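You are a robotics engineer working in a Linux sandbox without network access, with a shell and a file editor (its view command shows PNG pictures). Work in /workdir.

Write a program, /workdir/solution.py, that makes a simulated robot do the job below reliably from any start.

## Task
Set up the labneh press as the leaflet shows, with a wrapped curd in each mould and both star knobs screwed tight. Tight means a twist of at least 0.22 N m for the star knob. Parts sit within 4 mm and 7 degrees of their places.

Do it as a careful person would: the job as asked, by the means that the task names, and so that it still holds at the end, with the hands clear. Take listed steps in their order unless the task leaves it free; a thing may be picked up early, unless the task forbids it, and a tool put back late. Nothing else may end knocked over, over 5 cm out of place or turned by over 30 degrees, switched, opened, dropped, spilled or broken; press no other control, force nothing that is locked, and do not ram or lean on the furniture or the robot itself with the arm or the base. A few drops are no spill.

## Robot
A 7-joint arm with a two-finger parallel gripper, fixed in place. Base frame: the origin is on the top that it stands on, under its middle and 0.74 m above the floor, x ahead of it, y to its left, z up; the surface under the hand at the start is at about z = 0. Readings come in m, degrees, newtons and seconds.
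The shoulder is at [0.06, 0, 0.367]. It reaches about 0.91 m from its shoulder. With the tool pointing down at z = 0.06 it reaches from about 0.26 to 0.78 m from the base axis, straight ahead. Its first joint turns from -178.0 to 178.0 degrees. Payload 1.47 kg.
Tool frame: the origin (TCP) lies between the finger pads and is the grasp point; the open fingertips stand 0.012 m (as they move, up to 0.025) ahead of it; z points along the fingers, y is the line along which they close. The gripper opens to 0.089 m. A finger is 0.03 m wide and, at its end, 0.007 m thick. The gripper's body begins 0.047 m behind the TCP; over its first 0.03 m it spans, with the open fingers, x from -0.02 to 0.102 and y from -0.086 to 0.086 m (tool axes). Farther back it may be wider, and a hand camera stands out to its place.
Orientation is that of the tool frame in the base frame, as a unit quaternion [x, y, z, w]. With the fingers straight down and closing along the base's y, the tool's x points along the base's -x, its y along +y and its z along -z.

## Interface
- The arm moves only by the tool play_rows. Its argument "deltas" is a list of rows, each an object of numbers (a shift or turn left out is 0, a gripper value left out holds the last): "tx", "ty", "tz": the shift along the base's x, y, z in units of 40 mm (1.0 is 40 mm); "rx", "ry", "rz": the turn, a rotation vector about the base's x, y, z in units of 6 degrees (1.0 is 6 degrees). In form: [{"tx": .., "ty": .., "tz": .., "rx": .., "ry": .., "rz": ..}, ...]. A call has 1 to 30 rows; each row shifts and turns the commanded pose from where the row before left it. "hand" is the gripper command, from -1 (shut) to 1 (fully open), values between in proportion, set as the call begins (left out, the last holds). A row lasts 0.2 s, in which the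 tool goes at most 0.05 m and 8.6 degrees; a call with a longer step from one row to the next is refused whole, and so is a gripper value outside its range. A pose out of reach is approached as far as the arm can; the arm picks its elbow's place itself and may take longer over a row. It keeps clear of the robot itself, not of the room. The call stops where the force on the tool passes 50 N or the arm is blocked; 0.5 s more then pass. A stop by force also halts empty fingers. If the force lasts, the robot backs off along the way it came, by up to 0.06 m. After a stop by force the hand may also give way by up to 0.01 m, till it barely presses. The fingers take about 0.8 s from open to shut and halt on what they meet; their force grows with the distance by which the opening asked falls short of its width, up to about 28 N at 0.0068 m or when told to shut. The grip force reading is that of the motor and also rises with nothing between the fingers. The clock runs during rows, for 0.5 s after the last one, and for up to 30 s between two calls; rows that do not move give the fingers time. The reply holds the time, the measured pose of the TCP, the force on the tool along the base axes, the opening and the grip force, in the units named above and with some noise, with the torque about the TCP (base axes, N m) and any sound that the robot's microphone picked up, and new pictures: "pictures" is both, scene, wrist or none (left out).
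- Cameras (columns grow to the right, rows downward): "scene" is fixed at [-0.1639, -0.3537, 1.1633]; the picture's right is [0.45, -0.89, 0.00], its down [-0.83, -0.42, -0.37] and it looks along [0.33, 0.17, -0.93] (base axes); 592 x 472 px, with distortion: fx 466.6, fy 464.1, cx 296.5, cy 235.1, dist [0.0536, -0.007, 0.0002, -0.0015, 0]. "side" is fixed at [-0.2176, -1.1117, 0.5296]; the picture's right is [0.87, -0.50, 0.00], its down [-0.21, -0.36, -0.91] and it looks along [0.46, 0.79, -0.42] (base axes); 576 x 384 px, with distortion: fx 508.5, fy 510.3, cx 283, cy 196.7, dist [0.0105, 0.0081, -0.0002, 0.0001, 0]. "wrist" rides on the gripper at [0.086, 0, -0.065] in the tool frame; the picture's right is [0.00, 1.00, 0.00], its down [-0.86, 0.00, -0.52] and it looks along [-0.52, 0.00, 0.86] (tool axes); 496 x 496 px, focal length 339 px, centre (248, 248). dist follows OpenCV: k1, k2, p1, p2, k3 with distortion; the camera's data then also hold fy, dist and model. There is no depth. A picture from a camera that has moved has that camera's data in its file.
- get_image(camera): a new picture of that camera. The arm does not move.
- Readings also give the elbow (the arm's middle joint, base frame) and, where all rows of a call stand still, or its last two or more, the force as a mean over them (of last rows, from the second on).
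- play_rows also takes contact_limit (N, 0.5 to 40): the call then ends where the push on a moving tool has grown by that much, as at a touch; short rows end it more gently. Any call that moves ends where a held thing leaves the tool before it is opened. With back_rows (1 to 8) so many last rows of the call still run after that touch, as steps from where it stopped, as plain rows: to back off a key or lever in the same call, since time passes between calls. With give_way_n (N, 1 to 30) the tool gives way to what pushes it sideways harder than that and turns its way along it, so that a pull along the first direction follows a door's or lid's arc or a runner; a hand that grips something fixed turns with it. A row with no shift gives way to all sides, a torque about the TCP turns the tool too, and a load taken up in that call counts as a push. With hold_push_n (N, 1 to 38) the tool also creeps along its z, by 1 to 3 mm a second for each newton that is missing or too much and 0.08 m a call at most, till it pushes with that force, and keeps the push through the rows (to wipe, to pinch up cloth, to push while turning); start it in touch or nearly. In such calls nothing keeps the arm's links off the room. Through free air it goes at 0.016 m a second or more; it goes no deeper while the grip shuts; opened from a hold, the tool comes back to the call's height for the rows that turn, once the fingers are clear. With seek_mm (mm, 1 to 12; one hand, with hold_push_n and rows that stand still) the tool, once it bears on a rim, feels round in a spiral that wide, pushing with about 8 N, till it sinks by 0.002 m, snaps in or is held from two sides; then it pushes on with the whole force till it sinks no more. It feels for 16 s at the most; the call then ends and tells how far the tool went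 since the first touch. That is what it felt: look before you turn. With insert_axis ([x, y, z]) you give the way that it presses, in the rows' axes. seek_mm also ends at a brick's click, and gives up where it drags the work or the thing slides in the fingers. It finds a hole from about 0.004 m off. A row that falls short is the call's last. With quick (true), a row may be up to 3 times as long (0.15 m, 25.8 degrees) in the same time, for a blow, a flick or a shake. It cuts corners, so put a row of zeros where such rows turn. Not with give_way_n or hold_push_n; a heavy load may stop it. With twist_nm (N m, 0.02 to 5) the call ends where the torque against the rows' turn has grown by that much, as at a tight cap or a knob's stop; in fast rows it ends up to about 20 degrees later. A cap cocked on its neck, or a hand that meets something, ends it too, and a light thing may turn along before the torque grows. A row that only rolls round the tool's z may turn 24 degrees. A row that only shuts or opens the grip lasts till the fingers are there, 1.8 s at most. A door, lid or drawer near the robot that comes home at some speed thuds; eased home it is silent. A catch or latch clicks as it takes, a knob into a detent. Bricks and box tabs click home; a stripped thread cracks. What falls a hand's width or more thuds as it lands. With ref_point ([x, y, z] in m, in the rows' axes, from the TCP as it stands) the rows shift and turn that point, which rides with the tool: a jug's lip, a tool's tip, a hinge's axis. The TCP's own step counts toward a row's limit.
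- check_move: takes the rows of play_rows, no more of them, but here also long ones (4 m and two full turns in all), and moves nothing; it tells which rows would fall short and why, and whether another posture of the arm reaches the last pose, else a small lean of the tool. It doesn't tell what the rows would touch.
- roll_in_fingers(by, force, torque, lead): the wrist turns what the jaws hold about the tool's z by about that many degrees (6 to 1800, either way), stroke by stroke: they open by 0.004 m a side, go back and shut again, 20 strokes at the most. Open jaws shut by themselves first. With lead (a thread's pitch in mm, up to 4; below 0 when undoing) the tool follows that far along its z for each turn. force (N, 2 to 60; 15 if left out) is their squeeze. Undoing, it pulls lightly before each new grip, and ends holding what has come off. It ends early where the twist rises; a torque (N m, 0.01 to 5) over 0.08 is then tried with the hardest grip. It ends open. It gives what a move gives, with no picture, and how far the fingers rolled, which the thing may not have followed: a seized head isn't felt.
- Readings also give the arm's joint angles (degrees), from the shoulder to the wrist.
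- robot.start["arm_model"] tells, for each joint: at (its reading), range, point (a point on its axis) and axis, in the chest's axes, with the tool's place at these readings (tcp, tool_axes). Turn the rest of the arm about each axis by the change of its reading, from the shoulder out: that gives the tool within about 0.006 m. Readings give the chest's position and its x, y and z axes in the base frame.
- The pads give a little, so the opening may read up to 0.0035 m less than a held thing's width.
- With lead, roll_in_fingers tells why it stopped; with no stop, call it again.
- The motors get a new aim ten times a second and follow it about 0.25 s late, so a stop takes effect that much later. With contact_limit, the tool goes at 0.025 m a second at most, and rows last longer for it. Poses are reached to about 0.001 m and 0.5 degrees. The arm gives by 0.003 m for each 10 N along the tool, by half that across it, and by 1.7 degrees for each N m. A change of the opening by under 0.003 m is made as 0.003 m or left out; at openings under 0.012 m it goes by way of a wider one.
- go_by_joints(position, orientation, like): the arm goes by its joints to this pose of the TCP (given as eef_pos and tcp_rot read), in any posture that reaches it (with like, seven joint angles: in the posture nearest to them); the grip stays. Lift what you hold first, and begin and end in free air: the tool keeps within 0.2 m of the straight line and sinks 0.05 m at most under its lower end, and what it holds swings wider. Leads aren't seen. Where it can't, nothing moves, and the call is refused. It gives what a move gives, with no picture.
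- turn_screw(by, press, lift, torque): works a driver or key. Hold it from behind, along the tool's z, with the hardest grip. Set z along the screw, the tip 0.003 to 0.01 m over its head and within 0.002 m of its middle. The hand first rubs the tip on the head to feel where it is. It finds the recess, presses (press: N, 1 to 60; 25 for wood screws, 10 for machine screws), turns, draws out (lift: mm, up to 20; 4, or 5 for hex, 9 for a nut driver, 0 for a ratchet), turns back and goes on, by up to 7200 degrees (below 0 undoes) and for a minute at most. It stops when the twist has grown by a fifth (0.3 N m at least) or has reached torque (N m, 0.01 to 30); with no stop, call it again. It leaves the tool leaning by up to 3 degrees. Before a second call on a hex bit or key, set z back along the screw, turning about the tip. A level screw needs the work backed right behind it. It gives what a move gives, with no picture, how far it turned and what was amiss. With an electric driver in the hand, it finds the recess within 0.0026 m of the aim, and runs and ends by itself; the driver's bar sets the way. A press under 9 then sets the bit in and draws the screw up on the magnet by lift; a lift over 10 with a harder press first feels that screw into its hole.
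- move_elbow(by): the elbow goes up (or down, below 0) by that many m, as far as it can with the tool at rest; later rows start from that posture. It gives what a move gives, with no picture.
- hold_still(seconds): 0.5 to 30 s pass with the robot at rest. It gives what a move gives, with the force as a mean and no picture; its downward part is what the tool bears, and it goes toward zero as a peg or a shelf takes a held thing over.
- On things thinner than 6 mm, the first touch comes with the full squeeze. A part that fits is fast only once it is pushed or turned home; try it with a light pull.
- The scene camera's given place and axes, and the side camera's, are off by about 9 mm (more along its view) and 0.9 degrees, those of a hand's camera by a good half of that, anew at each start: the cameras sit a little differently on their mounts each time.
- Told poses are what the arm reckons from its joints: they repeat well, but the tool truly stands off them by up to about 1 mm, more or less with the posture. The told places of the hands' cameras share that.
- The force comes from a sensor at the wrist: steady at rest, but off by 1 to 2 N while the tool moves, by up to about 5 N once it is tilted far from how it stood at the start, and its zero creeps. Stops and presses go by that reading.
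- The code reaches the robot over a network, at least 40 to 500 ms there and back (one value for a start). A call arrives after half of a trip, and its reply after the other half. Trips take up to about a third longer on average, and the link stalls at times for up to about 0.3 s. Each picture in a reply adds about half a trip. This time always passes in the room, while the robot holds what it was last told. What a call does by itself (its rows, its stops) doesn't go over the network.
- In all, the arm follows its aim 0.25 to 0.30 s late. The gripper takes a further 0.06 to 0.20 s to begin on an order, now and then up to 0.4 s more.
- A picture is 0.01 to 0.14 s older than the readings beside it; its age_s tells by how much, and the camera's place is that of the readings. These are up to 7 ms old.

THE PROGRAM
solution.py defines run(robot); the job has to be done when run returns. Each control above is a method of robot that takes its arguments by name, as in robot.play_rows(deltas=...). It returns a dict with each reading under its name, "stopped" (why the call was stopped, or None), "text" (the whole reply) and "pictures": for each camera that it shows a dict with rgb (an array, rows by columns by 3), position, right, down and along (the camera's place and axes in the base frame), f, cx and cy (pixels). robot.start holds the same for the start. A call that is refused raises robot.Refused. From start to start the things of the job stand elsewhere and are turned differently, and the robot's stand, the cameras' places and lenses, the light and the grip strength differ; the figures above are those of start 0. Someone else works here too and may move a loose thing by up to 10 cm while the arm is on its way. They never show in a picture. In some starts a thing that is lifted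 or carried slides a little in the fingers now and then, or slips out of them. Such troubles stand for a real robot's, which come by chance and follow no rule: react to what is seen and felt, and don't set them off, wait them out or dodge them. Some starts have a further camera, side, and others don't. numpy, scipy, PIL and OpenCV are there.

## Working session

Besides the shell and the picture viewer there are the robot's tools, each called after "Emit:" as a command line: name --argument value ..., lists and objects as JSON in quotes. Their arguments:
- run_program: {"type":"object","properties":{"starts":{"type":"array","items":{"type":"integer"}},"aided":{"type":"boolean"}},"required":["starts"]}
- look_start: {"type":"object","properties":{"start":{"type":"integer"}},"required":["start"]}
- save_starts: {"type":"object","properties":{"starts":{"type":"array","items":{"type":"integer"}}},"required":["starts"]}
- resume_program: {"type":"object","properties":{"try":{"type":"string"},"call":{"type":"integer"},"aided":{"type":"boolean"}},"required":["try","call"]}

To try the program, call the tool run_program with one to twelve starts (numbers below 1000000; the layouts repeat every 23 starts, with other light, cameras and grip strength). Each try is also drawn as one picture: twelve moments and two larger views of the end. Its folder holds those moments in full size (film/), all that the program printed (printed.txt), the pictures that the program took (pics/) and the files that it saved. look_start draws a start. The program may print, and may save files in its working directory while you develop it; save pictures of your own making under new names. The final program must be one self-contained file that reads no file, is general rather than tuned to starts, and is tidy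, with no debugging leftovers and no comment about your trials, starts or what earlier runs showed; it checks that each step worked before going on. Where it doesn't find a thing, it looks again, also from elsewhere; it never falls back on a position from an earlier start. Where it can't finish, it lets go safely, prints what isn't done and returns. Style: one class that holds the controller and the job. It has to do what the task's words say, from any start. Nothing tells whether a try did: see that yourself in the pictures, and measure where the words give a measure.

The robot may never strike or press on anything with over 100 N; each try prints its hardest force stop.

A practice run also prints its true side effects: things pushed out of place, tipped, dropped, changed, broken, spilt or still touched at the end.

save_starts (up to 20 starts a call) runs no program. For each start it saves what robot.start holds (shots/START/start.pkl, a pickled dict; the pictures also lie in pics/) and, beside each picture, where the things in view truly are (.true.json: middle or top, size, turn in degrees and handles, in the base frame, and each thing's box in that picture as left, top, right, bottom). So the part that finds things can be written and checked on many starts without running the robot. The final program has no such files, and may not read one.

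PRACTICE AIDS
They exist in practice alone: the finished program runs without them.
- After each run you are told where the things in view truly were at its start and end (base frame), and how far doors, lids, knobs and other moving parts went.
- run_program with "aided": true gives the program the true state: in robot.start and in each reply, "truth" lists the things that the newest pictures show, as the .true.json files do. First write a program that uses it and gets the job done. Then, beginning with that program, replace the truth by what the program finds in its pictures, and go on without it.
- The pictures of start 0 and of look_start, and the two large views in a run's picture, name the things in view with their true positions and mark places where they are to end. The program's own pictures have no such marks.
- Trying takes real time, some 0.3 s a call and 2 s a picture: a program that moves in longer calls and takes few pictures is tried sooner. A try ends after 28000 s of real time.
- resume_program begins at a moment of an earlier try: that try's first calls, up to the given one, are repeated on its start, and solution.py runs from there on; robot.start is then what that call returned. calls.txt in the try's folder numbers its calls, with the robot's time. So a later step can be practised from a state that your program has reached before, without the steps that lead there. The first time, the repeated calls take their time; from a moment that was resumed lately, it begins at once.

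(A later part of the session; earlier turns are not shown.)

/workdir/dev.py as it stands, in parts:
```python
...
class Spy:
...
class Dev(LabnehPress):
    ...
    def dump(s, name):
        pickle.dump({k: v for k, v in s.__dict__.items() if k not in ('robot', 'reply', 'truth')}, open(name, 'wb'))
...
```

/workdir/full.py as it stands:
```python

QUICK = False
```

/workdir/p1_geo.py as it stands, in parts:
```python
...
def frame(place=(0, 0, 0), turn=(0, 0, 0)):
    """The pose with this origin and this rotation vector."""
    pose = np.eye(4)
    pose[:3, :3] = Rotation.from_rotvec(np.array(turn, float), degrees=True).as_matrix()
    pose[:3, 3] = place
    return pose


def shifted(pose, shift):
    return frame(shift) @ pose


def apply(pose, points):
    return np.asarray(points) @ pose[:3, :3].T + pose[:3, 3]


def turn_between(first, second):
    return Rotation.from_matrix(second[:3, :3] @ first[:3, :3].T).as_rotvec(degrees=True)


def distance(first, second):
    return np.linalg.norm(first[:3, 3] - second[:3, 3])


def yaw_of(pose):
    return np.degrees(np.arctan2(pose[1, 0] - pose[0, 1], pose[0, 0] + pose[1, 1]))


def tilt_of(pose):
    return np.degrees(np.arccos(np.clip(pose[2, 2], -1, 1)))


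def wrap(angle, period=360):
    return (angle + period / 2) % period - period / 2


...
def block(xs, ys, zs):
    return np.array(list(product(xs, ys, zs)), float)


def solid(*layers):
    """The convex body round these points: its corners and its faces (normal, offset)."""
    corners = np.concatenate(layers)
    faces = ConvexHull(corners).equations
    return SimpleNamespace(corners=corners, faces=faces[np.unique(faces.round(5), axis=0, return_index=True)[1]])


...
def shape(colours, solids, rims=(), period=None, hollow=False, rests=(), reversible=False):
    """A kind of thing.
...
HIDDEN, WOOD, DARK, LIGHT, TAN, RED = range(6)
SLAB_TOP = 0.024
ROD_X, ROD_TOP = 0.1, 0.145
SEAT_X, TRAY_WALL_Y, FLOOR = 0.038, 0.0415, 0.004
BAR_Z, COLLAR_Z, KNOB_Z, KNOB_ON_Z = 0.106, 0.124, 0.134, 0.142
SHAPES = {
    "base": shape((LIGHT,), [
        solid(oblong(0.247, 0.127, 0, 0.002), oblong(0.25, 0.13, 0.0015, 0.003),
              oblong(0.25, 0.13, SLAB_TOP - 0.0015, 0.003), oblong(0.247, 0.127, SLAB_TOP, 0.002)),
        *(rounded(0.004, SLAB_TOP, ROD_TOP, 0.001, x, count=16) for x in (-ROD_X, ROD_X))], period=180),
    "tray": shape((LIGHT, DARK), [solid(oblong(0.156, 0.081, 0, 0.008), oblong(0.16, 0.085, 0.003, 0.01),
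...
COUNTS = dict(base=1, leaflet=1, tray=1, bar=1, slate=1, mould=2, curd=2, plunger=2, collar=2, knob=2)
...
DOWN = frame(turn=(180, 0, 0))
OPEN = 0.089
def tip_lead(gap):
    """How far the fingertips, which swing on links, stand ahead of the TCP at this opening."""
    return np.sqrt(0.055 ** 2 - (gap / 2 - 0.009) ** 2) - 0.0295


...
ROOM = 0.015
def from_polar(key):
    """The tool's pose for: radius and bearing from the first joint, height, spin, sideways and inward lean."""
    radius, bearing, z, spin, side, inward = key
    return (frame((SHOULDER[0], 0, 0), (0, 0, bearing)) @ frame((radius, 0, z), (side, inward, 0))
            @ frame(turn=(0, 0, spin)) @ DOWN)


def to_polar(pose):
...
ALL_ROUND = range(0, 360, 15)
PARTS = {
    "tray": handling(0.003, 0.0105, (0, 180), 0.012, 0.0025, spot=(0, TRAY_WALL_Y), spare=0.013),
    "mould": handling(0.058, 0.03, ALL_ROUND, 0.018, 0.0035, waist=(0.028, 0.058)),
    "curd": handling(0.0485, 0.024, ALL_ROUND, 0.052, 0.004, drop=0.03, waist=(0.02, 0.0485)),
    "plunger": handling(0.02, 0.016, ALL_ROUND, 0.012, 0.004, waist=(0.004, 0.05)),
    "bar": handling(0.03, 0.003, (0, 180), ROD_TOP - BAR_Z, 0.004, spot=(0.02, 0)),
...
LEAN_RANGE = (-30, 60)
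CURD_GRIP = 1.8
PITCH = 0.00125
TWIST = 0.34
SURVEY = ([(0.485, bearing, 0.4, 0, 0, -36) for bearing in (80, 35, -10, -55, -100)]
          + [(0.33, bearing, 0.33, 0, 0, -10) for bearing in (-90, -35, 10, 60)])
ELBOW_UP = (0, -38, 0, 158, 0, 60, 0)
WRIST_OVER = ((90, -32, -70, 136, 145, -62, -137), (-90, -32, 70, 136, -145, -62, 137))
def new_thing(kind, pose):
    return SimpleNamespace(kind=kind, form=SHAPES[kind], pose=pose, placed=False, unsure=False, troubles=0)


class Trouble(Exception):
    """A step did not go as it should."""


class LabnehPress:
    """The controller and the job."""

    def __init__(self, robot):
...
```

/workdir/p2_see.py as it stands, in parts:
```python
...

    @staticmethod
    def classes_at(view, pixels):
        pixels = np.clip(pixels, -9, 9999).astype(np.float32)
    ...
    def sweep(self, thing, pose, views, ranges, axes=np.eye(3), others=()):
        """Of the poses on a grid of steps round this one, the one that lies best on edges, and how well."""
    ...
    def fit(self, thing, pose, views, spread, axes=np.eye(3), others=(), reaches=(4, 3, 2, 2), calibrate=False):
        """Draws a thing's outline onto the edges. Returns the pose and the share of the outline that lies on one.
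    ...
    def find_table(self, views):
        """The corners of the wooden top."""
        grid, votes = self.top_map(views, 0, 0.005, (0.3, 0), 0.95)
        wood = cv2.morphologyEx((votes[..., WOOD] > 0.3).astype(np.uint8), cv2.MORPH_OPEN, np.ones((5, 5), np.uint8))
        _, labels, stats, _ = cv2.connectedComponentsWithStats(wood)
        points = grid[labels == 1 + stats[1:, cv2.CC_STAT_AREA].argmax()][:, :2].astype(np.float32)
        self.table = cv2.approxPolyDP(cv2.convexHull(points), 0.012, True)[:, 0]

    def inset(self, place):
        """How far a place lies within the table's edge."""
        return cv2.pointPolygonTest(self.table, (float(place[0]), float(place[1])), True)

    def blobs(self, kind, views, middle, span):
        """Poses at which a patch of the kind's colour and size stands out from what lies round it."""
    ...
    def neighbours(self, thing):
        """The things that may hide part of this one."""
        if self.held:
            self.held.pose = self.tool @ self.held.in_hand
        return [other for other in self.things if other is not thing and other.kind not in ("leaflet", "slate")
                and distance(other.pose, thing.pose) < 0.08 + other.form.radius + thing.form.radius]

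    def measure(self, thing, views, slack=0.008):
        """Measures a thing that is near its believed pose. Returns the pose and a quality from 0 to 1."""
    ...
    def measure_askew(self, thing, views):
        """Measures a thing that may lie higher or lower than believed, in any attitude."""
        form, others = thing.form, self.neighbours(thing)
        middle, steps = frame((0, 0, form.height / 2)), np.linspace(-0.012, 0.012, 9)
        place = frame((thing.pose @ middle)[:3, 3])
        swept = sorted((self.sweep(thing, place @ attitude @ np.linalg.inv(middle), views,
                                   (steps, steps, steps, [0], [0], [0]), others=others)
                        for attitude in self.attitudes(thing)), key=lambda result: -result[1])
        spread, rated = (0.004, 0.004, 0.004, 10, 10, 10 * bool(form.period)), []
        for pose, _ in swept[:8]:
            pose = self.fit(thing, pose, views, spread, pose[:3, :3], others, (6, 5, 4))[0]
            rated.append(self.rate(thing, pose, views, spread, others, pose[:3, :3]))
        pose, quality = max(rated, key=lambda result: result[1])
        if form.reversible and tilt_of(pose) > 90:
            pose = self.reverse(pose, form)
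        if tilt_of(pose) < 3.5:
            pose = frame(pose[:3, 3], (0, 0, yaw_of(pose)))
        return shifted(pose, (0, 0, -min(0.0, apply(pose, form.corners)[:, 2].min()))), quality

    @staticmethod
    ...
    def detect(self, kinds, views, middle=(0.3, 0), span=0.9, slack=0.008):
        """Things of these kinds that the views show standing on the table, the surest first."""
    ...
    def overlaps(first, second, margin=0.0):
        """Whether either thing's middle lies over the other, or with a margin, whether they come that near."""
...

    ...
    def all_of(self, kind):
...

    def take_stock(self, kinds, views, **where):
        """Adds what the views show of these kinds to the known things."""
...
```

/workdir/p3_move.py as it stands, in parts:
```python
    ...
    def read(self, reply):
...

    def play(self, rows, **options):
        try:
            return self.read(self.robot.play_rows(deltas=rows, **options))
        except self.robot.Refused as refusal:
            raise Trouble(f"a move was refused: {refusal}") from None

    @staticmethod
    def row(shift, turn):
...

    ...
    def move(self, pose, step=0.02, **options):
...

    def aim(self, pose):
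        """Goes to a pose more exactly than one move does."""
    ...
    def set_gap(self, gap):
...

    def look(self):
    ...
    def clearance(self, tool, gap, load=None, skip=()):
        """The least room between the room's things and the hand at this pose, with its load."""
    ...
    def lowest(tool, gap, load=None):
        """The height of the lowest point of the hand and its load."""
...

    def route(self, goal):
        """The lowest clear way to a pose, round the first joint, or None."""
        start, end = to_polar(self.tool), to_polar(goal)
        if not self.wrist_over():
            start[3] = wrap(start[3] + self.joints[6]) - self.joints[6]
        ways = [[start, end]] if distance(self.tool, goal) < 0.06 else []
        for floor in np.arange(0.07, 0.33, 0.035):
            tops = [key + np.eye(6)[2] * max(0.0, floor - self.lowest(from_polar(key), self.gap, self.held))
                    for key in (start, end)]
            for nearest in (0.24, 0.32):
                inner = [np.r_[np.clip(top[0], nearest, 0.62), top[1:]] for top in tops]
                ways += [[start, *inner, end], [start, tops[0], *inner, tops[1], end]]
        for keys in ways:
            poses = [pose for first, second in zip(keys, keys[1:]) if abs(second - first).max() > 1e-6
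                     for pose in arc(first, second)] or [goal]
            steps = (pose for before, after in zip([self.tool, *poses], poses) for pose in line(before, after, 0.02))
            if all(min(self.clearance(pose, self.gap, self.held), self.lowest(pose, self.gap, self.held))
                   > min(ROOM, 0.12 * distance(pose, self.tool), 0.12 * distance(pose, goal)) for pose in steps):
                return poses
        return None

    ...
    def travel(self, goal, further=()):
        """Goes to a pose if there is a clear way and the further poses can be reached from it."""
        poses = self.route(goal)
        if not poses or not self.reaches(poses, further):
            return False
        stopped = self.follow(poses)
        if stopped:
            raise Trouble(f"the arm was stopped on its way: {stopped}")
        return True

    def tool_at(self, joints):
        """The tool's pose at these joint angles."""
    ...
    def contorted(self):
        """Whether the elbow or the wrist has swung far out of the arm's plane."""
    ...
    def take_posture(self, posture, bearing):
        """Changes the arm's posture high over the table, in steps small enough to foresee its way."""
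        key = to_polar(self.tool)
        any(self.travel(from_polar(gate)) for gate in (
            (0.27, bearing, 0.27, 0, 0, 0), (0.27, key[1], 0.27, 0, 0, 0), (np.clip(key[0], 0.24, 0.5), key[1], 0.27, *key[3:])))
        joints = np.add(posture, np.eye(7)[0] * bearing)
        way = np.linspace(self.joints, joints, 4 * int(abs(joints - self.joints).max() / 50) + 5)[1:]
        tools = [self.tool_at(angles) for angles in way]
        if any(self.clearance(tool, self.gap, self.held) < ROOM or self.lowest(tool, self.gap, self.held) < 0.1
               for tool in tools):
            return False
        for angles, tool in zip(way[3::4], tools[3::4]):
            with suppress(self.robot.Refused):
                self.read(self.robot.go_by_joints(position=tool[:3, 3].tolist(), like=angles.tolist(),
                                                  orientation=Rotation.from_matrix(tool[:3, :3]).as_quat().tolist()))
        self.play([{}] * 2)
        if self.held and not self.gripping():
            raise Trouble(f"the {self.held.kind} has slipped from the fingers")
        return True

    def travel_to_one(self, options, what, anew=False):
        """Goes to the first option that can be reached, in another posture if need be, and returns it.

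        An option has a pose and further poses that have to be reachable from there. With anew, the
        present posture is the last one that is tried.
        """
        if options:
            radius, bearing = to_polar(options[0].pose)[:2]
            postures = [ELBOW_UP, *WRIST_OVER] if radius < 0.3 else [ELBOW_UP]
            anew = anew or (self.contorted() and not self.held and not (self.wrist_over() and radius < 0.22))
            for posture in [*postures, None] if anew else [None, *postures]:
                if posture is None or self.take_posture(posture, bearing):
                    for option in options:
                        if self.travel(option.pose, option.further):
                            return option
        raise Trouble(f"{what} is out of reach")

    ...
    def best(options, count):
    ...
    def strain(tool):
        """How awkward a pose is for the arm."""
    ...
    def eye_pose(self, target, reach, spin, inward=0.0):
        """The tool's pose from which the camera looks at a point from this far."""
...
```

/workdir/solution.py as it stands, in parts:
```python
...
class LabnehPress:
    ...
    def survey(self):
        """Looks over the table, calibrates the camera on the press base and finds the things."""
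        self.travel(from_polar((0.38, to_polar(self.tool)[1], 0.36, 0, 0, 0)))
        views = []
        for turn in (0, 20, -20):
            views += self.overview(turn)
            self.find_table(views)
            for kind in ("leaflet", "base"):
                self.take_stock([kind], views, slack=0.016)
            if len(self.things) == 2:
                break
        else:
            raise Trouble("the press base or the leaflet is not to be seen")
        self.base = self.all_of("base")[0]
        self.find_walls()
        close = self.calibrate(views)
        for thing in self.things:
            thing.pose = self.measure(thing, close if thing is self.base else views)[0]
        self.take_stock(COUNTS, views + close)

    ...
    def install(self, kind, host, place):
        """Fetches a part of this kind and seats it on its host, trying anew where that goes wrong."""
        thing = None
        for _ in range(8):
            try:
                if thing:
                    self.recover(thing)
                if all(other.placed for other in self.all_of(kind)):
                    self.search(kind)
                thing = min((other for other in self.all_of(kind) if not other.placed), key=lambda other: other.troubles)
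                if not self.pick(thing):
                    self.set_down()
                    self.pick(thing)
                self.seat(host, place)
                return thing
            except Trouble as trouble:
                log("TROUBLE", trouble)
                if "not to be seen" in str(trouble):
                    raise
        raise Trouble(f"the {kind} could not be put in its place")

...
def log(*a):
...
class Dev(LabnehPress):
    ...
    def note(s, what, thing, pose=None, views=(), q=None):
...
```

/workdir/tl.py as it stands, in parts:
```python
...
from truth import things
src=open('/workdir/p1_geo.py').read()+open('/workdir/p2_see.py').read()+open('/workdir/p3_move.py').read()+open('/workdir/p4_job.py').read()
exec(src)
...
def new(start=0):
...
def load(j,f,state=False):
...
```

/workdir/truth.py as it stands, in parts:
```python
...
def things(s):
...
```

```bash
cd /workdir && python3 - <<'E'
s=open('p1_geo.py').read()
s=s.replace('''class Trouble(Exception):
    """A step did not go as it should."""
''','''class Trouble(Exception):
    """A step did not go as it should, and is worth another try."""


class Failure(Exception):
    """The job cannot be finished."""
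''')
open('p1_geo.py','w').write(s)
s=open('p2_see.py').read()
s=s.replace('''        if tilt_of(pose) < 3.5:
            pose = frame(pose[:3, 3], (0, 0, yaw_of(pose)))
        return shifted(pose, (0, 0, -min(0.0, apply(pose, form.corners)[:, 2].min()))), quality
''','''        propped = any(self.overlaps(thing, other, 0.003) for other in self.things if other is not thing)
        if tilt_of(pose) < (3.5 if propped else 15):
            pose = frame((pose @ middle)[:3, 3], (0, 0, yaw_of(pose))) @ np.linalg.inv(middle)
        low = apply(pose, form.corners)[:, 2].min()
        return shifted(pose, (0, 0, -low * (low < 0.004 or not propped and low < 0.02))), quality
''')
open('p2_see.py','w').write(s)
s=open('p3_move.py').read()
s=s.replace('''            return self.read(self.robot.play_rows(deltas=rows, **options))
        except self.robot.Refused as refusal:
            raise Trouble(f"a move was refused: {refusal}") from None
''','''            reply = self.read(self.robot.play_rows(deltas=rows, **options))
        except self.robot.Refused as refusal:
            raise Trouble(f"a move was refused: {refusal}") from None
        if self.held and "left the tool" in (reply["stopped"] or ""):
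            raise Trouble(f"the {self.held.kind} has slipped from the fingers")
        return reply
''')
s=s.replace('''    def route(self, goal):''','''    def room_at(self, tool):
        """The least room round the hand, as it is now and with what it holds, at this pose."""
        return min(self.clearance(tool, self.gap, self.held), self.lowest(tool, self.gap, self.held))

    def draw_clear(self):
        """Raises the hand till it and its load are clear of everything."""
        poses = [shifted(self.tool, (0, 0, rise)) for rise in np.arange(0.02, 0.11, 0.02)]
        self.move(next((pose for pose in poses if self.room_at(pose) > ROOM), poses[-1]), 0.005, contact_limit=12)

    def route(self, goal):''')
s=s.replace('''            if all(min(self.clearance(pose, self.gap, self.held), self.lowest(pose, self.gap, self.held))
                   > min(ROOM, 0.12 * distance(pose, self.tool), 0.12 * distance(pose, goal)) for pose in steps):
''','''            if all(self.room_at(pose) > min(ROOM, 0.12 * distance(pose, self.tool), 0.12 * distance(pose, goal))
                   for pose in steps):
''')
s=s.replace('''        if any(self.clearance(tool, self.gap, self.held) < ROOM or self.lowest(tool, self.gap, self.held) < 0.1
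               for tool in tools):
''','''        if any(self.room_at(tool) < 0.02 for tool in tools):
''')
s=s.replace('''        if self.held and not self.gripping():
            raise Trouble(f"the {self.held.kind} has slipped from the fingers")
        return True
''','''        return True
''')
a=s.index('    def travel_to_one');b=s.index('    @staticmethod\n    def best')
s=s[:a]+'''    def travel_to_one(self, options, what, skip=0):
        """Goes to the first option that can be reached, in another posture if need be, and returns it.

        An option has a pose and further poses that have to be reachable from there. The first skip
        postures, of which the present one is the first, are tried last.
        """
        if options:
            radius, bearing = to_polar(options[0].pose)[:2]
            postures = [None, ELBOW_UP, *WRIST_OVER][:4 if radius < 0.3 else 2]
            if self.contorted() and not self.held and distance(self.tool, options[0].pose) > 0.06:
                skip = max(skip, 1)
            for posture in postures[skip:] + postures[:skip]:
                if posture is None or self.take_posture(posture, bearing):
                    for option in options:
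                        if self.travel(option.pose, option.further):
                            return option
        raise Trouble(f"{what} is out of reach")

'''+s[b:]
open('p3_move.py','w').write(s)
E
cat > p4_job.py <<'E'
    # ------------------------------------------------------------------ looking round

    def scan(self, poses, count=None):
        """Pictures from those of these poses that can be reached."""
        return list(islice((self.look() for pose in poses if self.travel(pose)), count))

    def overview(self, turn):
        """Pictures of the whole table, from stands that are swung round by this much."""
        return self.scan(from_polar(np.add(key, (0, turn, 0, 0, 0, 0))) for key in SURVEY)

    def look_round(self, point, reach):
        """Up to three pictures of a point from different sides."""
        if self.contorted() and not self.held:
            self.take_posture(ELBOW_UP, to_polar(frame(point))[1])
        stands = ((0, -30), (-70, 0), (70, 0), (0, 10), (-50, -30), (50, -30), (-40, 20), (40, 20), (0, -50))
        return self.scan((self.eye_pose(point, reach, spin, inward) for spin, inward in stands), 3)

    def survey(self):
        """Looks over the table, calibrates the camera on the press base and finds the things."""
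        self.travel(from_polar((0.38, to_polar(self.tool)[1], 0.36, 0, 0, 0)))
        views = []
        for turn in (0, 20, -20):
            views += self.overview(turn)
            self.find_table(views)
            for kind in ("leaflet", "base"):
                self.take_stock([kind], views, slack=0.016)
            if len(self.things) == 2:
                break
        else:
            raise Failure("the press base or the leaflet is not to be seen")
        self.base = self.all_of("base")[0]
        self.find_walls()
        close = self.calibrate(views)
        for thing in self.things:
            thing.pose = self.measure(thing, close if thing is self.base else views)[0]
        self.take_stock(COUNTS, views + close)

    def find_walls(self):
        """Keeps the hand from the wall behind the leaflet and from what stands beside the table."""
        middle, size, yaw = cv2.minAreaRect(self.table)
        for quarter in range(4):
            side = frame((*middle, 0), (0, 0, yaw + 90 * quarter))
            wall = side[:2, 0] @ self.all_of("leaflet")[0].pose[:2, 1] > 0.7
            edge = size[quarter % 2] / 2 + (0 if wall else 0.05)
            self.room.append(solid(apply(side, block((edge, edge + 1), (-2, 2), (-0.1, 2 if wall else 0.15)))))

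    def calibrate(self, views):
        """Fits the camera's place on the hand to pictures of the press base from all round."""
        base, level = self.base, (0.005, 0.005, 0, 0, 0, 3)
        stands = ((0, -30), (-55, 0), (-125, -8), (-90, -20), (0, 0), (55, 0), (125, -8), (90, -20))
        close = self.scan(self.eye_pose(apply(base.pose, (0, 0, SLAB_TOP)), 0.33, *stand) for stand in stands)
        base.pose = self.fit(base, base.pose, views + close, level, reaches=(12, 9, 6, 4), calibrate=True)[0]
        base.pose, support = self.fit(base, base.pose, close, level, calibrate=True)
        log("calibrated", len(close), round(support, 2))
        if len(close) < 3 or support < 0.4:
            raise Failure("the camera could not be calibrated on the press base")
        return close

    def study(self, thing):
        """Measures a thing that may lean on another or have fallen over. Returns whether it is there."""
        views = self.look_round(apply(thing.pose, (0, 0, thing.form.height / 2)), 0.26)
        pose, quality = self.measure_askew(thing, views)
        self.note("study", thing, pose, views, quality)
        if quality > 0.3:
            thing.pose, thing.unsure = pose, False
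        return quality > 0.3

    def candidates(self, kind, lost):
        """Things that may be a missing one, first round where it was lost and then all over the table."""
        if lost:
            if lost.placed:
                yield new_thing(kind, lost.pose)
            place = lost.pose[:3, 3] * [1, 1, 0]
            yield from self.detect([kind], self.look_round(place, 0.36), middle=place, span=0.25)[:3]
        for turn in (0, 20, -20):
            yield from self.detect([kind], self.overview(turn))[:3]

    def search(self, kind, lost=None):
        """Finds a missing thing and adds it to the known ones."""
        self.set_gap(OPEN)
        for thing in self.candidates(kind, lost):
            self.note("candidate", thing, q=thing.quality)
            if thing.quality > 0.04 and self.study(thing):
                self.things.append(thing)
                return thing
        raise Failure(f"a {kind} is not to be seen")

    def find_press(self):
        """Measures the press base anew, and shifts all that is on it along."""
        before = self.base.pose
        views = self.look_round(apply(before, (0, 0, SLAB_TOP)), 0.38)
        parts = [(thing, np.linalg.inv(before) @ thing.pose) for thing in self.things if thing.placed]
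        measured = []
        for pose in [before, *self.blobs("base", views, before[:3, 3], 0.3)[:2]]:
            self.base.pose = pose @ frame(turn=(0, 0, 180 * (pose[:3, 0] @ before[:3, 0] < 0)))
            measured.append(self.measure(self.base, views, 0.016))
        pose, quality = max(measured, key=lambda result: result[1])
        self.note("press", self.base, pose, views, quality)
        self.base.pose = pose if quality > 0.25 else before
        for thing, on_base in parts:
            thing.pose = self.base.pose @ on_base

    # ------------------------------------------------------------------ picking up

    @staticmethod
    def grasps(kind, lean):
        """The tool's poses that hold a part, in the part's frame, leaning about the line of closing."""
        part = PARTS[kind]
        heel = 0.011 * np.clip(lean / 24, -1, 1)
        tip = part.tip + (0.015 - abs(heel)) * np.sin(np.radians(abs(lean)))
        return [frame(turn=(0, 0, yaw)) @ frame((part.spot[0], y, tip)) @ DOWN @ frame(turn=(0, lean, 0))
                @ frame((heel, 0, -tip_lead(part.width)))
                for yaw, y in product(part.yaws, {part.spot[1], -part.spot[1]})]

    @staticmethod
    def waist_grasps(thing):
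        """The tool's poses that hold a fallen part by its waist, in its frame, with the line of closing level."""
        height, width = PARTS[thing.kind].waist
        heading = np.degrees(np.arctan2(thing.pose[1, 2], thing.pose[0, 2]))
        yaws = heading + np.arange(0, 360, 30 if tilt_of(thing.pose) > 165 else 180)
        return [np.linalg.inv(thing.pose) @ frame(apply(thing.pose, (0, 0, height)), (0, 0, yaw)) @ DOWN
                @ frame(turn=(0, lean, 0)) @ frame((0, 0, 0.007 - tip_lead(width)))
                for yaw, lean in product(yaws, range(LEAN_RANGE[0], LEAN_RANGE[1] + 1, 15))]

    @staticmethod
    def righting(thing, in_hand):
        """The tool's lean that sets a held part most nearly upright, and the tilt that is then left."""
        lean = np.degrees(np.arctan2(in_hand[0, 2], -in_hand[2, 2]))
        if SHAPES[thing.kind].reversible:
            lean = wrap(lean - np.mean(LEAN_RANGE), 180) + np.mean(LEAN_RANGE)
        return np.clip(lean, *LEAN_RANGE), abs(lean - np.clip(lean, *LEAN_RANGE))

    def grasp_options(self, thing, grasps, width):
        """The best of these grasps that have room."""
        options, back = [], frame((0, 0, -0.06))
        for grasp in grasps:
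            tool = thing.pose @ grasp
            if self.strain(tool) < np.inf and self.lowest(tool, width) > 0.001:
                room = min(self.clearance(pose, width + PARTS[thing.kind].spare, skip=[thing]) for pose in (tool, tool @ back))
                cost = self.strain(tool) - 100 * min(room, 0.02) + self.righting(thing, np.linalg.inv(grasp))[1] / 5
                if room > 0.002:
                    options.append(SimpleNamespace(cost=cost, pose=tool @ back, further=[tool], grasp=grasp, width=width))
        return self.best(options, 5)

    def approach(self, thing):
        """Brings the open hand over a part and measures it from there. Returns the grasp and its width."""
        part = PARTS[thing.kind]
        for _ in range(4):
            options = []
            if tilt_of(thing.pose) < 50:
                for lean in (0, 12, -12, 24, -24, 36, -36):
                    options += self.grasp_options(thing, self.grasps(thing.kind, lean), part.width)
            if tilt_of(thing.pose) > 20 and part.waist:
                options += self.grasp_options(thing, self.waist_grasps(thing), part.waist[1])
            option = self.travel_to_one(options, f"the {thing.kind}")
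            self.set_gap(option.width + part.spare)
            before, view = thing.pose, self.look()
            pose, quality = self.measure(thing, [view], 0.012)
            self.note("hover", thing, pose, [view], quality)
            if quality < 0.25:
                raise Trouble(f"the {thing.kind} is not where it was")
            thing.pose = pose
            if distance(before, pose) < 0.008 and np.linalg.norm(turn_between(before, pose)) < 12:
                break
        return option.grasp, option.width

    def pick(self, thing):
        """Takes a part and lifts it. Returns whether it is held straight."""
        if thing.unsure or any(self.overlaps(thing, slate, 0.01) for slate in self.all_of("slate")):
            self.study(thing)
        grasp, width = self.approach(thing)
        tool = thing.pose @ grasp
        self.move(tool @ frame((0, 0, -0.055)))
        if self.move(tool, 0.005, contact_limit=6) and distance(self.tool, tool) > 0.003:
            raise Trouble(f"the fingers met something at the {thing.kind}")
        thing.in_hand = np.linalg.inv(grasp)
        thing.in_hand[[0, 2], 3] = (np.linalg.inv(self.tool) @ thing.pose)[[0, 2], 3]
        self.grip(thing, width)
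        view = self.look()
        seen, thing.clarity = self.see_held(view, thing.in_hand)
        self.note("held", thing, view.tool @ seen, [view], thing.clarity)
        log("   bias", ((seen - thing.in_hand)[:3, 3] * 1000).round(2), turn_between(thing.in_hand, seen).round(2))
        if not self.gripping() or thing.clarity < 0.2 or not -0.012 < self.gap - width < 0.005:
            self.let_go()
            raise Trouble(f"the {thing.kind} is not in the fingers")
        thing.seems = np.linalg.inv(thing.in_hand) @ seen
        if self.move(shifted(self.tool, (0, 0, 0.045)), 0.005, contact_limit=12):
            raise Trouble(f"the {thing.kind} does not come up freely")
        return tilt_of(grasp @ DOWN) < 1 and tilt_of(thing.pose) < 4

    def grip(self, thing, width):
        """Shuts the fingers on a part; on a curd in small steps, and only till they hold it."""
        if thing.kind == "curd":
            for gap in np.arange(width + 0.003, width - 0.011, -0.0032):
                self.set_gap(gap)
                if self.reply["grip_force"] > CURD_GRIP:
                    break
            corners, across, squeeze = thing.form.corners, thing.in_hand[1, :3], 1 - (self.gap + 0.001) / width
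            thing.form = shape((LIGHT,), [solid(corners - squeeze * np.outer(corners @ across, across))])
        else:
            self.set_gap(0)
        self.held = thing

    def gripping(self):
        """Whether the fingers' opening and force tell that they hold something."""
        return self.gap > 0.0004 and self.reply["grip_force"] > (0.6 if self.held.kind == "curd" else 5)

    def let_go(self):
        """Opens the fingers a little wider than the part that they held."""
        thing, self.held = self.held, None
        thing.form = SHAPES[thing.kind]
        self.set_gap(max(self.gap, PARTS[thing.kind].width) + 0.012)

    def see_held(self, view, in_hand):
        """Where the held part shows in the tool frame, if it is near this pose, and how clearly."""
        spread = (0.003, 0.0007, 0.003, 0, 4, 0.5)
        pose, support = self.fit(self.held, view.tool @ in_hand, [view], spread, view.tool[:3, :3])
        return np.linalg.inv(view.tool) @ pose, support

    def check_hold(self, view):
        """Follows a slide of the held part in the fingers. Returns whether it was a large one."""
        thing, steps = self.held, np.linspace(-0.014, 0.014, 29)
        before = thing.in_hand @ thing.seems
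        unmoved = self.fit(thing, view.tool @ before, [view], np.zeros(6), reaches=(2,))[1]
        seen, support = self.see_held(view, before)
        swept = self.sweep(thing, view.tool @ before, [view], (steps, [0], steps, [0], np.arange(-15, 16, 3), [0]),
                           view.tool[:3, :3])[0]
        other, other_support = self.see_held(view, np.linalg.inv(view.tool) @ swept)
        log("   supports", round(unmoved, 2), round(support, 2), round(other_support, 2))
        if other_support > support + 0.15:
            seen, support = self.see_held(view, other)
        self.note("held", thing, view.tool @ seen @ np.linalg.inv(thing.seems), [view], support)
        log("   slide", ((seen - before)[:3, 3] * 1000).round(2), turn_between(before, seen).round(2))
        if not self.gripping() or support < min(0.3, 0.6 * thing.clarity):
            raise Trouble(f"the {thing.kind} has shifted or slipped from the fingers")
        if support < unmoved + 0.12:
            return False
        thing.in_hand = seen @ np.linalg.inv(thing.seems)
        return distance(before, seen) > 0.003 or np.linalg.norm(turn_between(before, seen)) > 3

    # ------------------------------------------------------------------ putting down

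    def carry(self, goals, rise, load=None):
        """Brings the held part over one of these poses and returns that pose."""
        thing, options = self.held, []
        wide = max(self.gap, PARTS[thing.kind].width) + 0.012
        for goal in goals:
            tool = goal @ np.linalg.inv(thing.in_hand)
            if self.strain(tool) < np.inf and self.lowest(tool, self.gap) > 0.0005:
                room = min(self.clearance(shifted(tool, (0, 0, z)), gap, load) for z in (0, rise) for gap in (self.gap, wide))
                if room > 0:
                    options.append(SimpleNamespace(cost=self.strain(tool) - 100 * min(room, 0.03), goal=goal,
                                                   pose=shifted(tool, (0, 0, rise + 0.02)),
                                                   further=[shifted(tool, (0, 0, -0.012))]))
        return self.travel_to_one(self.best(options, 10), f"the place for the {thing.kind}").goal

    def free_spots(self):
        """The places on the table that have the most room for the held part, near ones first."""
        taken = np.concatenate([apply(thing.pose, thing.form.skin) for thing in self.things if thing is not self.held])

        def merit(spot):
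            free = min(np.hypot(*(taken[:, :2] - spot[:2]).T).min(), self.inset(spot) - 0.02)
            return min(free - self.held.form.radius, 0.08) - 0.04 * np.linalg.norm(spot - self.tool[:3, 3])

        spots = [from_polar((radius, bearing, 0, 0, 0, 0))[:3, 3]
                 for radius in np.arange(0.35, 0.61, 0.05) for bearing in range(-100, 81, 6)]
        return sorted(spots, key=merit, reverse=True)[:6]

    def set_down(self):
        """Stands the held part on a free piece of the table, as upright as the hand can."""
        thing, goals = self.held, []
        with suppress(Trouble):
            self.check_hold(self.look())
        lean = self.righting(thing, thing.in_hand)[0]
        for spot, yaw in product(self.free_spots(), ALL_ROUND):
            tool = frame(turn=(0, 0, yaw)) @ DOWN @ frame(turn=(0, lean, 0))
            middle = apply(tool @ thing.in_hand, (0, 0, thing.form.height / 2))
            low = min(self.lowest(tool, self.gap, thing), self.lowest(tool, self.gap) - 0.002)
            goals.append(shifted(tool @ thing.in_hand, spot - (*middle[:2], low)))
        goal = self.carry(goals, 0.02, thing)
        self.move(shifted(goal @ np.linalg.inv(thing.in_hand), (0, 0, -0.008)), 0.003, contact_limit=4)
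        thing.pose, thing.unsure = goal, True
        self.let_go()
        self.move(shifted(self.tool, (0, 0, 0.06)))

    def lower(self, tool, part):
        """Lowers the held part till it touches. Returns how far the tool is still above this pose."""
        end = shifted(tool, (0, 0, 0 if part.drop else -0.008))
        for _ in range(4):
            before = self.tool
            stopped = self.move(end, 0.003, contact_limit=5)
            left = self.tool[2, 3] - tool[2, 3]
            log("   contact", bool(stopped), ((self.tool - tool)[:3, 3] * 1000).round(2))
            if not self.gripping():
                raise Trouble(f"the {self.held.kind} has slipped from the fingers")
            if not stopped or left < part.play or distance(before, self.tool) < 0.001:
                break
        if left > part.play and not part.drop:
            self.play([{}] * 3, hold_push_n=6, seek_mm=4, insert_axis=[0, 0, -1])
            log("   seek", ((self.tool - tool)[:3, 3] * 1000).round(2))
        return self.tool[2, 3] - tool[2, 3]

    def check_host(self, host, view):
        """Measures the thing that the held part is to go on, from the posture that will put it there."""
        spread = (0.0008, 0.0008, 0.0005, 0, 0, 0.3 * bool(host.form.period))
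        pose, support = self.fit(host, host.pose, [view], spread, others=self.neighbours(host))
        self.note("host", host, pose, [view], support)
        log("   host change", ((pose - host.pose)[:3, 3] * 1000).round(2), round(support, 2))
        if support > 0.4:
            host.pose = pose
        return support > 0.3

    def seat(self, host, place):
        """Puts the held part at this place on its host."""
        thing, doubted = self.held, False
        part = PARTS[thing.kind]
        rise, yaws = part.rise - part.drop, (0, 180) if thing.form.period == 180 else ALL_ROUND
        for _ in range(5):
            goals = [host.pose @ frame(np.add(place, (0, 0, part.drop)), (0, 0, yaw)) for yaw in yaws]
            on_host = np.linalg.inv(host.pose) @ self.carry(goals, rise)
            view = self.look()
            if self.check_hold(view):
                continue
            if self.check_host(host, view) or doubted:
                tool = host.pose @ on_host @ np.linalg.inv(thing.in_hand)
                self.aim(shifted(tool, (0, 0, rise + 0.004)))
                left = self.lower(tool, part)
                if left < part.play:
                    thing.pose, thing.placed = host.pose @ on_host @ frame((0, 0, -part.drop)), True
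                    self.let_go()
                    self.move(shifted(self.tool, (0, 0, rise + 0.03)))
                    return
                self.move(shifted(self.tool, (0, 0, rise + 0.02 - left)), 0.005, contact_limit=12)
            if not doubted:
                self.find_press()
            doubted = True
        raise Trouble(f"the {thing.kind} does not go into its place")

    @staticmethod
    def sits(pose, goal):
        """Whether a part with this pose is in its place; a knob may be on its way down its rod."""
        offset = (pose - goal)[:3, 3]
        return np.hypot(*offset[:2]) < 0.0038 and -0.013 < offset[2] < 0.004 and tilt_of(pose) < 7

    def check_place(self, thing, goal):
        """Looks whether a part that was let go sits in its place."""
        view = self.look()
        pose, quality = self.measure(thing, [view], 0.004)
        self.note("placed", thing, pose, [view], quality)
        log("   placed change", ((pose - goal)[:3, 3] * 1000).round(2))
        if quality < 0.2 or not self.sits(pose, goal):
            views = self.look_round(apply(goal, (0, 0, thing.form.height)), 0.22)
            pose, quality = self.measure(thing, views, 0.004)
            self.note("placed2", thing, pose, views, quality)
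            if quality < 0.15 or not self.sits(pose, goal):
                raise Trouble(f"the {thing.kind} does not sit in its place")
        thing.pose = pose

    # ------------------------------------------------------------------ the knobs

    def measure_knob(self, knob):
        """Measures where a knob is on its rod, and above all how high."""
        view, heights = self.look(), np.arange(-0.006, 0.0061, 0.0005)
        knob.pose = self.sweep(knob, knob.pose, [view], ([0], [0], heights, [0], [0], range(-30, 30, 5)))[0]
        knob.pose, support = self.fit(knob, knob.pose, [view], (0.0005, 0.0005, 0.002, 0, 0, 3))
        self.note("knob", knob, views=[view], q=support)
        if support < 0.3:
            raise Trouble("a knob is not on its rod")

    def reach_knob(self, knob):
        """Brings the open hand over a knob so that it has room to turn it. Returns the length of a stroke."""
        options = []
        self.set_gap(PARTS["knob"].width + PARTS["knob"].spare)
        for stroke, grasp in product((180, 120, 60), self.grasps("knob", 0)):
            tools = [knob.pose @ frame(turn=(0, 0, -turn)) @ grasp for turn in range(0, stroke + 1, 30)]
            cost = max(map(self.strain, tools)) - stroke / 90
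            if cost < np.inf and min(self.clearance(tool, self.gap, skip=[knob]) for tool in tools) > 0.003:
                options.append(SimpleNamespace(cost=cost, pose=shifted(tools[0], (0, 0, 0.03)), stroke=stroke,
                                               further=[shifted(tool, (0, 0, -0.015)) for tool in tools]))
        return self.travel_to_one(self.best(options, 9), "a knob", knob.cramped % 4).stroke

    def turn_knob(self, knob, degrees):
        """Screws a knob down by up to this much, stroke by stroke. Returns how far, and whether it came tight."""
        stroke, turned, stopped = self.reach_knob(knob), 0, None
        opening, spin = self.gap, to_polar(self.tool)[3]
        self.measure_knob(knob)
        while degrees - turned > 20 and not stopped:
            tool = min((knob.pose @ grasp for grasp in self.grasps("knob", 0)),
                       key=lambda pose: np.linalg.norm(turn_between(self.tool, pose)))
            if turned == 0 and self.move(tool, 0.005, contact_limit=6):
                raise Trouble("the fingers met something at a knob")
            self.aim(tool)
            try:
                reply = self.read(self.robot.roll_in_fingers(by=float(min(stroke, degrees - turned)), force=25,
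                                                             torque=TWIST, lead=PITCH * 1000))
            except self.robot.Refused as refusal:
                reply = {"stopped": f"refused: {refusal}"}
            self.set_gap(opening)
            rolled = reply.get("fingers rolled", 0)
            turned, stopped = turned + rolled, reply["stopped"] or (rolled < 6 and "no headway")
            knob.pose = knob.pose @ frame((0, 0, -PITCH * rolled / 360), (0, 0, -rolled))
            back = spin - to_polar(self.tool)[3]
            count = int(abs(back) / 20) + 1
            self.play([self.row((0, 0, 0), -self.tool[:3, 2] * back / count)] * count + [{}])
        tight = "twist" in (stopped or "")
        knob.cramped += bool(stopped and not tight)
        self.measure_knob(knob)
        return turned, tight

    def run_down(self, knob):
        """Screws a knob down till it is just on its collar."""
        for _ in range(10):
            left = knob.pose[2, 3] - self.base.pose[2, 3] - KNOB_Z
            if left < 0.001:
                return
            if self.turn_knob(knob, min(1260, (left - 0.0003) / PITCH * 360))[1] and left < 0.003:
                return
        raise Trouble("a knob does not go down its rod")

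    def tighten(self, knobs):
        """Turns the knobs by turns till each in a row is tight at once."""
        firm = 0
        for knob in islice(cycle(knobs), 20):
            try:
                turned, tight = self.turn_knob(knob, 360)
            except Trouble as trouble:
                log("TROUBLE", trouble)
                turned, tight = 0, False
                self.draw_clear()
            firm = (firm + 1 if turned < 45 else 1) * tight
            if firm == 2:
                return
        raise Failure("the knobs do not come tight")

    # ------------------------------------------------------------------ the job

    def fetch(self, thing):
        """Picks a part up; one that comes up leaning is stood upright and taken again."""
        for _ in range(4):
            if self.pick(thing):
                return
            self.set_down()
        raise Trouble(f"the {thing.kind} does not stand upright")

    def recover(self, thing):
        """Sets a part down if it is still held, and else finds it again. Returns the part."""
        if self.held:
            self.play([{}] * 4)
            if self.gripping():
                self.draw_clear()
                self.set_down()
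                return thing
            thing.pose = self.tool @ thing.in_hand
            self.let_go()
        self.draw_clear()
        self.things = [other for other in self.things if other is not thing]
        return self.search(thing.kind, thing)

    def install(self, kind, host, place):
        """Fetches a part of this kind and seats it on its host, trying anew where that goes wrong."""
        thing = None
        for attempt in range(8):
            try:
                if thing:
                    thing = self.recover(thing)
                    thing.placed, thing.troubles = self.sits(thing.pose, host.pose @ frame(place)), attempt
                if not (thing and thing.placed):
                    loose = [other for other in self.all_of(kind) if not other.placed] or [self.search(kind)]
                    thing = min(loose, key=lambda other: other.troubles)
                    self.fetch(thing)
                    self.seat(host, place)
                    self.check_place(thing, host.pose @ frame(place))
                if kind == "knob":
                    self.run_down(thing)
                return thing
            except Trouble as trouble:
                log("TROUBLE", trouble)
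                reason = trouble
        raise Failure(str(reason))

    def assemble(self):
        """The leaflet's steps, in their order."""
        self.survey()
        for thing in self.things:
            self.note("found", thing, q=thing.quality)
        tray = self.install("tray", self.base, (0, 0, SLAB_TOP))
        moulds = [self.install("mould", tray, (x, 0, FLOOR)) for x in (-SEAT_X, SEAT_X)]
        for mould in moulds:
            self.install("curd", mould, (0, 0, FLOOR))
        for mould in moulds:
            self.install("plunger", mould, (0, 0, FLOOR + SHAPES["curd"].height))
        self.install("bar", self.base, (0, 0, BAR_Z))
        for x in (-ROD_X, ROD_X):
            self.install("collar", self.base, (x, 0, COLLAR_Z))
        self.tighten([self.install("knob", self.base, (x, 0, KNOB_ON_Z)) for x in (-ROD_X, ROD_X)][::-1])

    def withdraw(self):
        """Puts down what is still held and takes the hand clear."""
        with suppress(Trouble):
            if self.held and self.gripping():
                self.draw_clear()
                self.set_down()
        with suppress(Trouble):
            if self.held:
                self.move(shifted(self.tool, (0, 0, -self.tool[2, 3])), 0.004, contact_limit=4)
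                self.let_go()
            self.draw_clear()
            self.move(shifted(self.tool, (0, 0, 0.05)))

    def run(self):
        try:
            self.assemble()
        except (Trouble, Failure) as failure:
            missing = [kind for kind in PARTS if sum(thing.placed for thing in self.all_of(kind)) < COUNTS[kind]]
            print(f"Stopped because {failure}. Not done:", ", ".join([*missing, "tightening the knobs"]))
        self.withdraw()


def run(robot):
    LabnehPress(robot).run()
E
python3 - <<'E'
s=open('/workdir/p1_geo.py').read()
s=s.replace("pose=pose, placed=False, unsure=False, troubles=0)","pose=pose, quality=1.0, placed=False, unsure=False,\n                           troubles=0, cramped=0)")
open('/workdir/p1_geo.py','w').write(s)
E
cat > build.sh <<'E'
#!/bin/bash
# usage: build.sh [extra files appended after the final program]; with none, the debug lines are stripped
cd /workdir
if [ $# -eq 0 ]; then python3 strip.py > solution.py; else cat p1_geo.py p2_see.py p3_move.py p4_job.py "$@" > solution.py; fi
python3 -m py_compile solution.py
E
cat > strip.py <<'E'
import re
s=''.join(open(f'/workdir/{f}.py').read() for f in ('p1_geo','p2_see','p3_move','p4_job'))
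s=re.sub(r'        for thing in self.things:\n +self.note\("found".*\n','',s)
s=re.sub(r'except Trouble as trouble:\n +log\("TROUBLE", trouble\)\n( +turned)',r'except Trouble:\n\1',s)
s=re.sub(r'^ +(log|self\.note)\(.*\n','',s,flags=re.M)
print(s,end='')
E
./build.sh && python3 -m pyflakes solution.py 2>&1 | head; awk 'length>120' solution.py | wc -l
```

```text
python3.13: No module named pyflakes
6
```

```bash
cd /workdir && cat > a.py <<'E'
from tl import *
j=new(6)
vs=[load(j,f'runs/016_start6/v{n:03d}.pkl',True) for n in (36,37,38)]
j.table=np.array([[-.3,-.9],[.9,-.9],[.9,.6],[-.3,.6]],np.float32)
print([(t.kind,t.pose[:3,3].round(2)) for t in j.things if t.kind in('curd','slate')])
t0=time.time();c=j.detect(['curd'],vs,middle=np.array([.366,-.169,0]),span=.25);print([(t.pose[:3,3],round(t.quality,2)) for t in c],time.time()-t0)
t=c[0];p,q=j.measure_askew(t,vs);print(apply(p,(0,0,.02)),tilt_of(p),q,time.time()-t0)
t.pose=p;j.things.append(t)
for o in j.grasp_options(t,j.waist_grasps(t),.0485): print(round(o.cost,2),to_polar(o.further[0]).round(2),j.righting(t,np.linalg.inv(o.grasp)))
print(time.time()-t0)
for q in (ELBOW_UP,*WRIST_OVER): print(to_polar(j.tool_at(np.array(q,float))).round(2))
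E
python3 a.py
```

```text
[('curd', array([0.41, 0.03, 0.03])), ('slate', array([ 0.35, -0.22, -0.  ]))]
[(array([ 0.2694, -0.229 ,  0.    ]), np.float64(0.33)), (array([ 0.5657,  0.0836, -0.    ]), np.float64(0.0))] 0.09398126602172852
[ 0.2728 -0.2282  0.0245] 89.0378747430697 0.7429800186678396 0.8569262027740479
2.47 [   0.31  -48.38    0.04 -112.01   27.81  -11.24] (np.float64(59.03787474306969), np.float64(0.0))
2.83 [  0.32 -45.63   0.04  65.23 -27.24  12.57] (np.float64(60.0), np.float64(0.9621252569303067))
3.98 [   0.31  -47.71    0.04 -112.69   13.84   -5.79] (np.float64(60.0), np.float64(14.037874743069693))
4.47 [  0.31 -46.28   0.04  65.89 -13.69   6.13] (np.float64(60.0), np.float64(15.962125256930278))
5.0 [  0.31 -49.42   0.03  69.02  56.02 -21.48] (np.float64(-29.037874743069708), np.float64(0.0))
1.0591611862182617
[ 0.27  0.01  0.28 -0.   -0.    0.01]
[ 0.27 -1.54  0.27  0.45 -0.86  0.5 ]
[ 0.27  1.56  0.27 -0.46  0.86  0.51]
```

```bash
cd /workdir && cat > devrun.py <<'E'
def run(robot):
    job = Dev(Spy(robot))
    try:
        job.run()
    except Exception:
        log(traceback.format_exc()); print(traceback.format_exc()[-300:])
    log('END')
    job.dump('state.pkl')
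E
./build.sh full.py dev.py devrun.py
```

```text
(no output)
```

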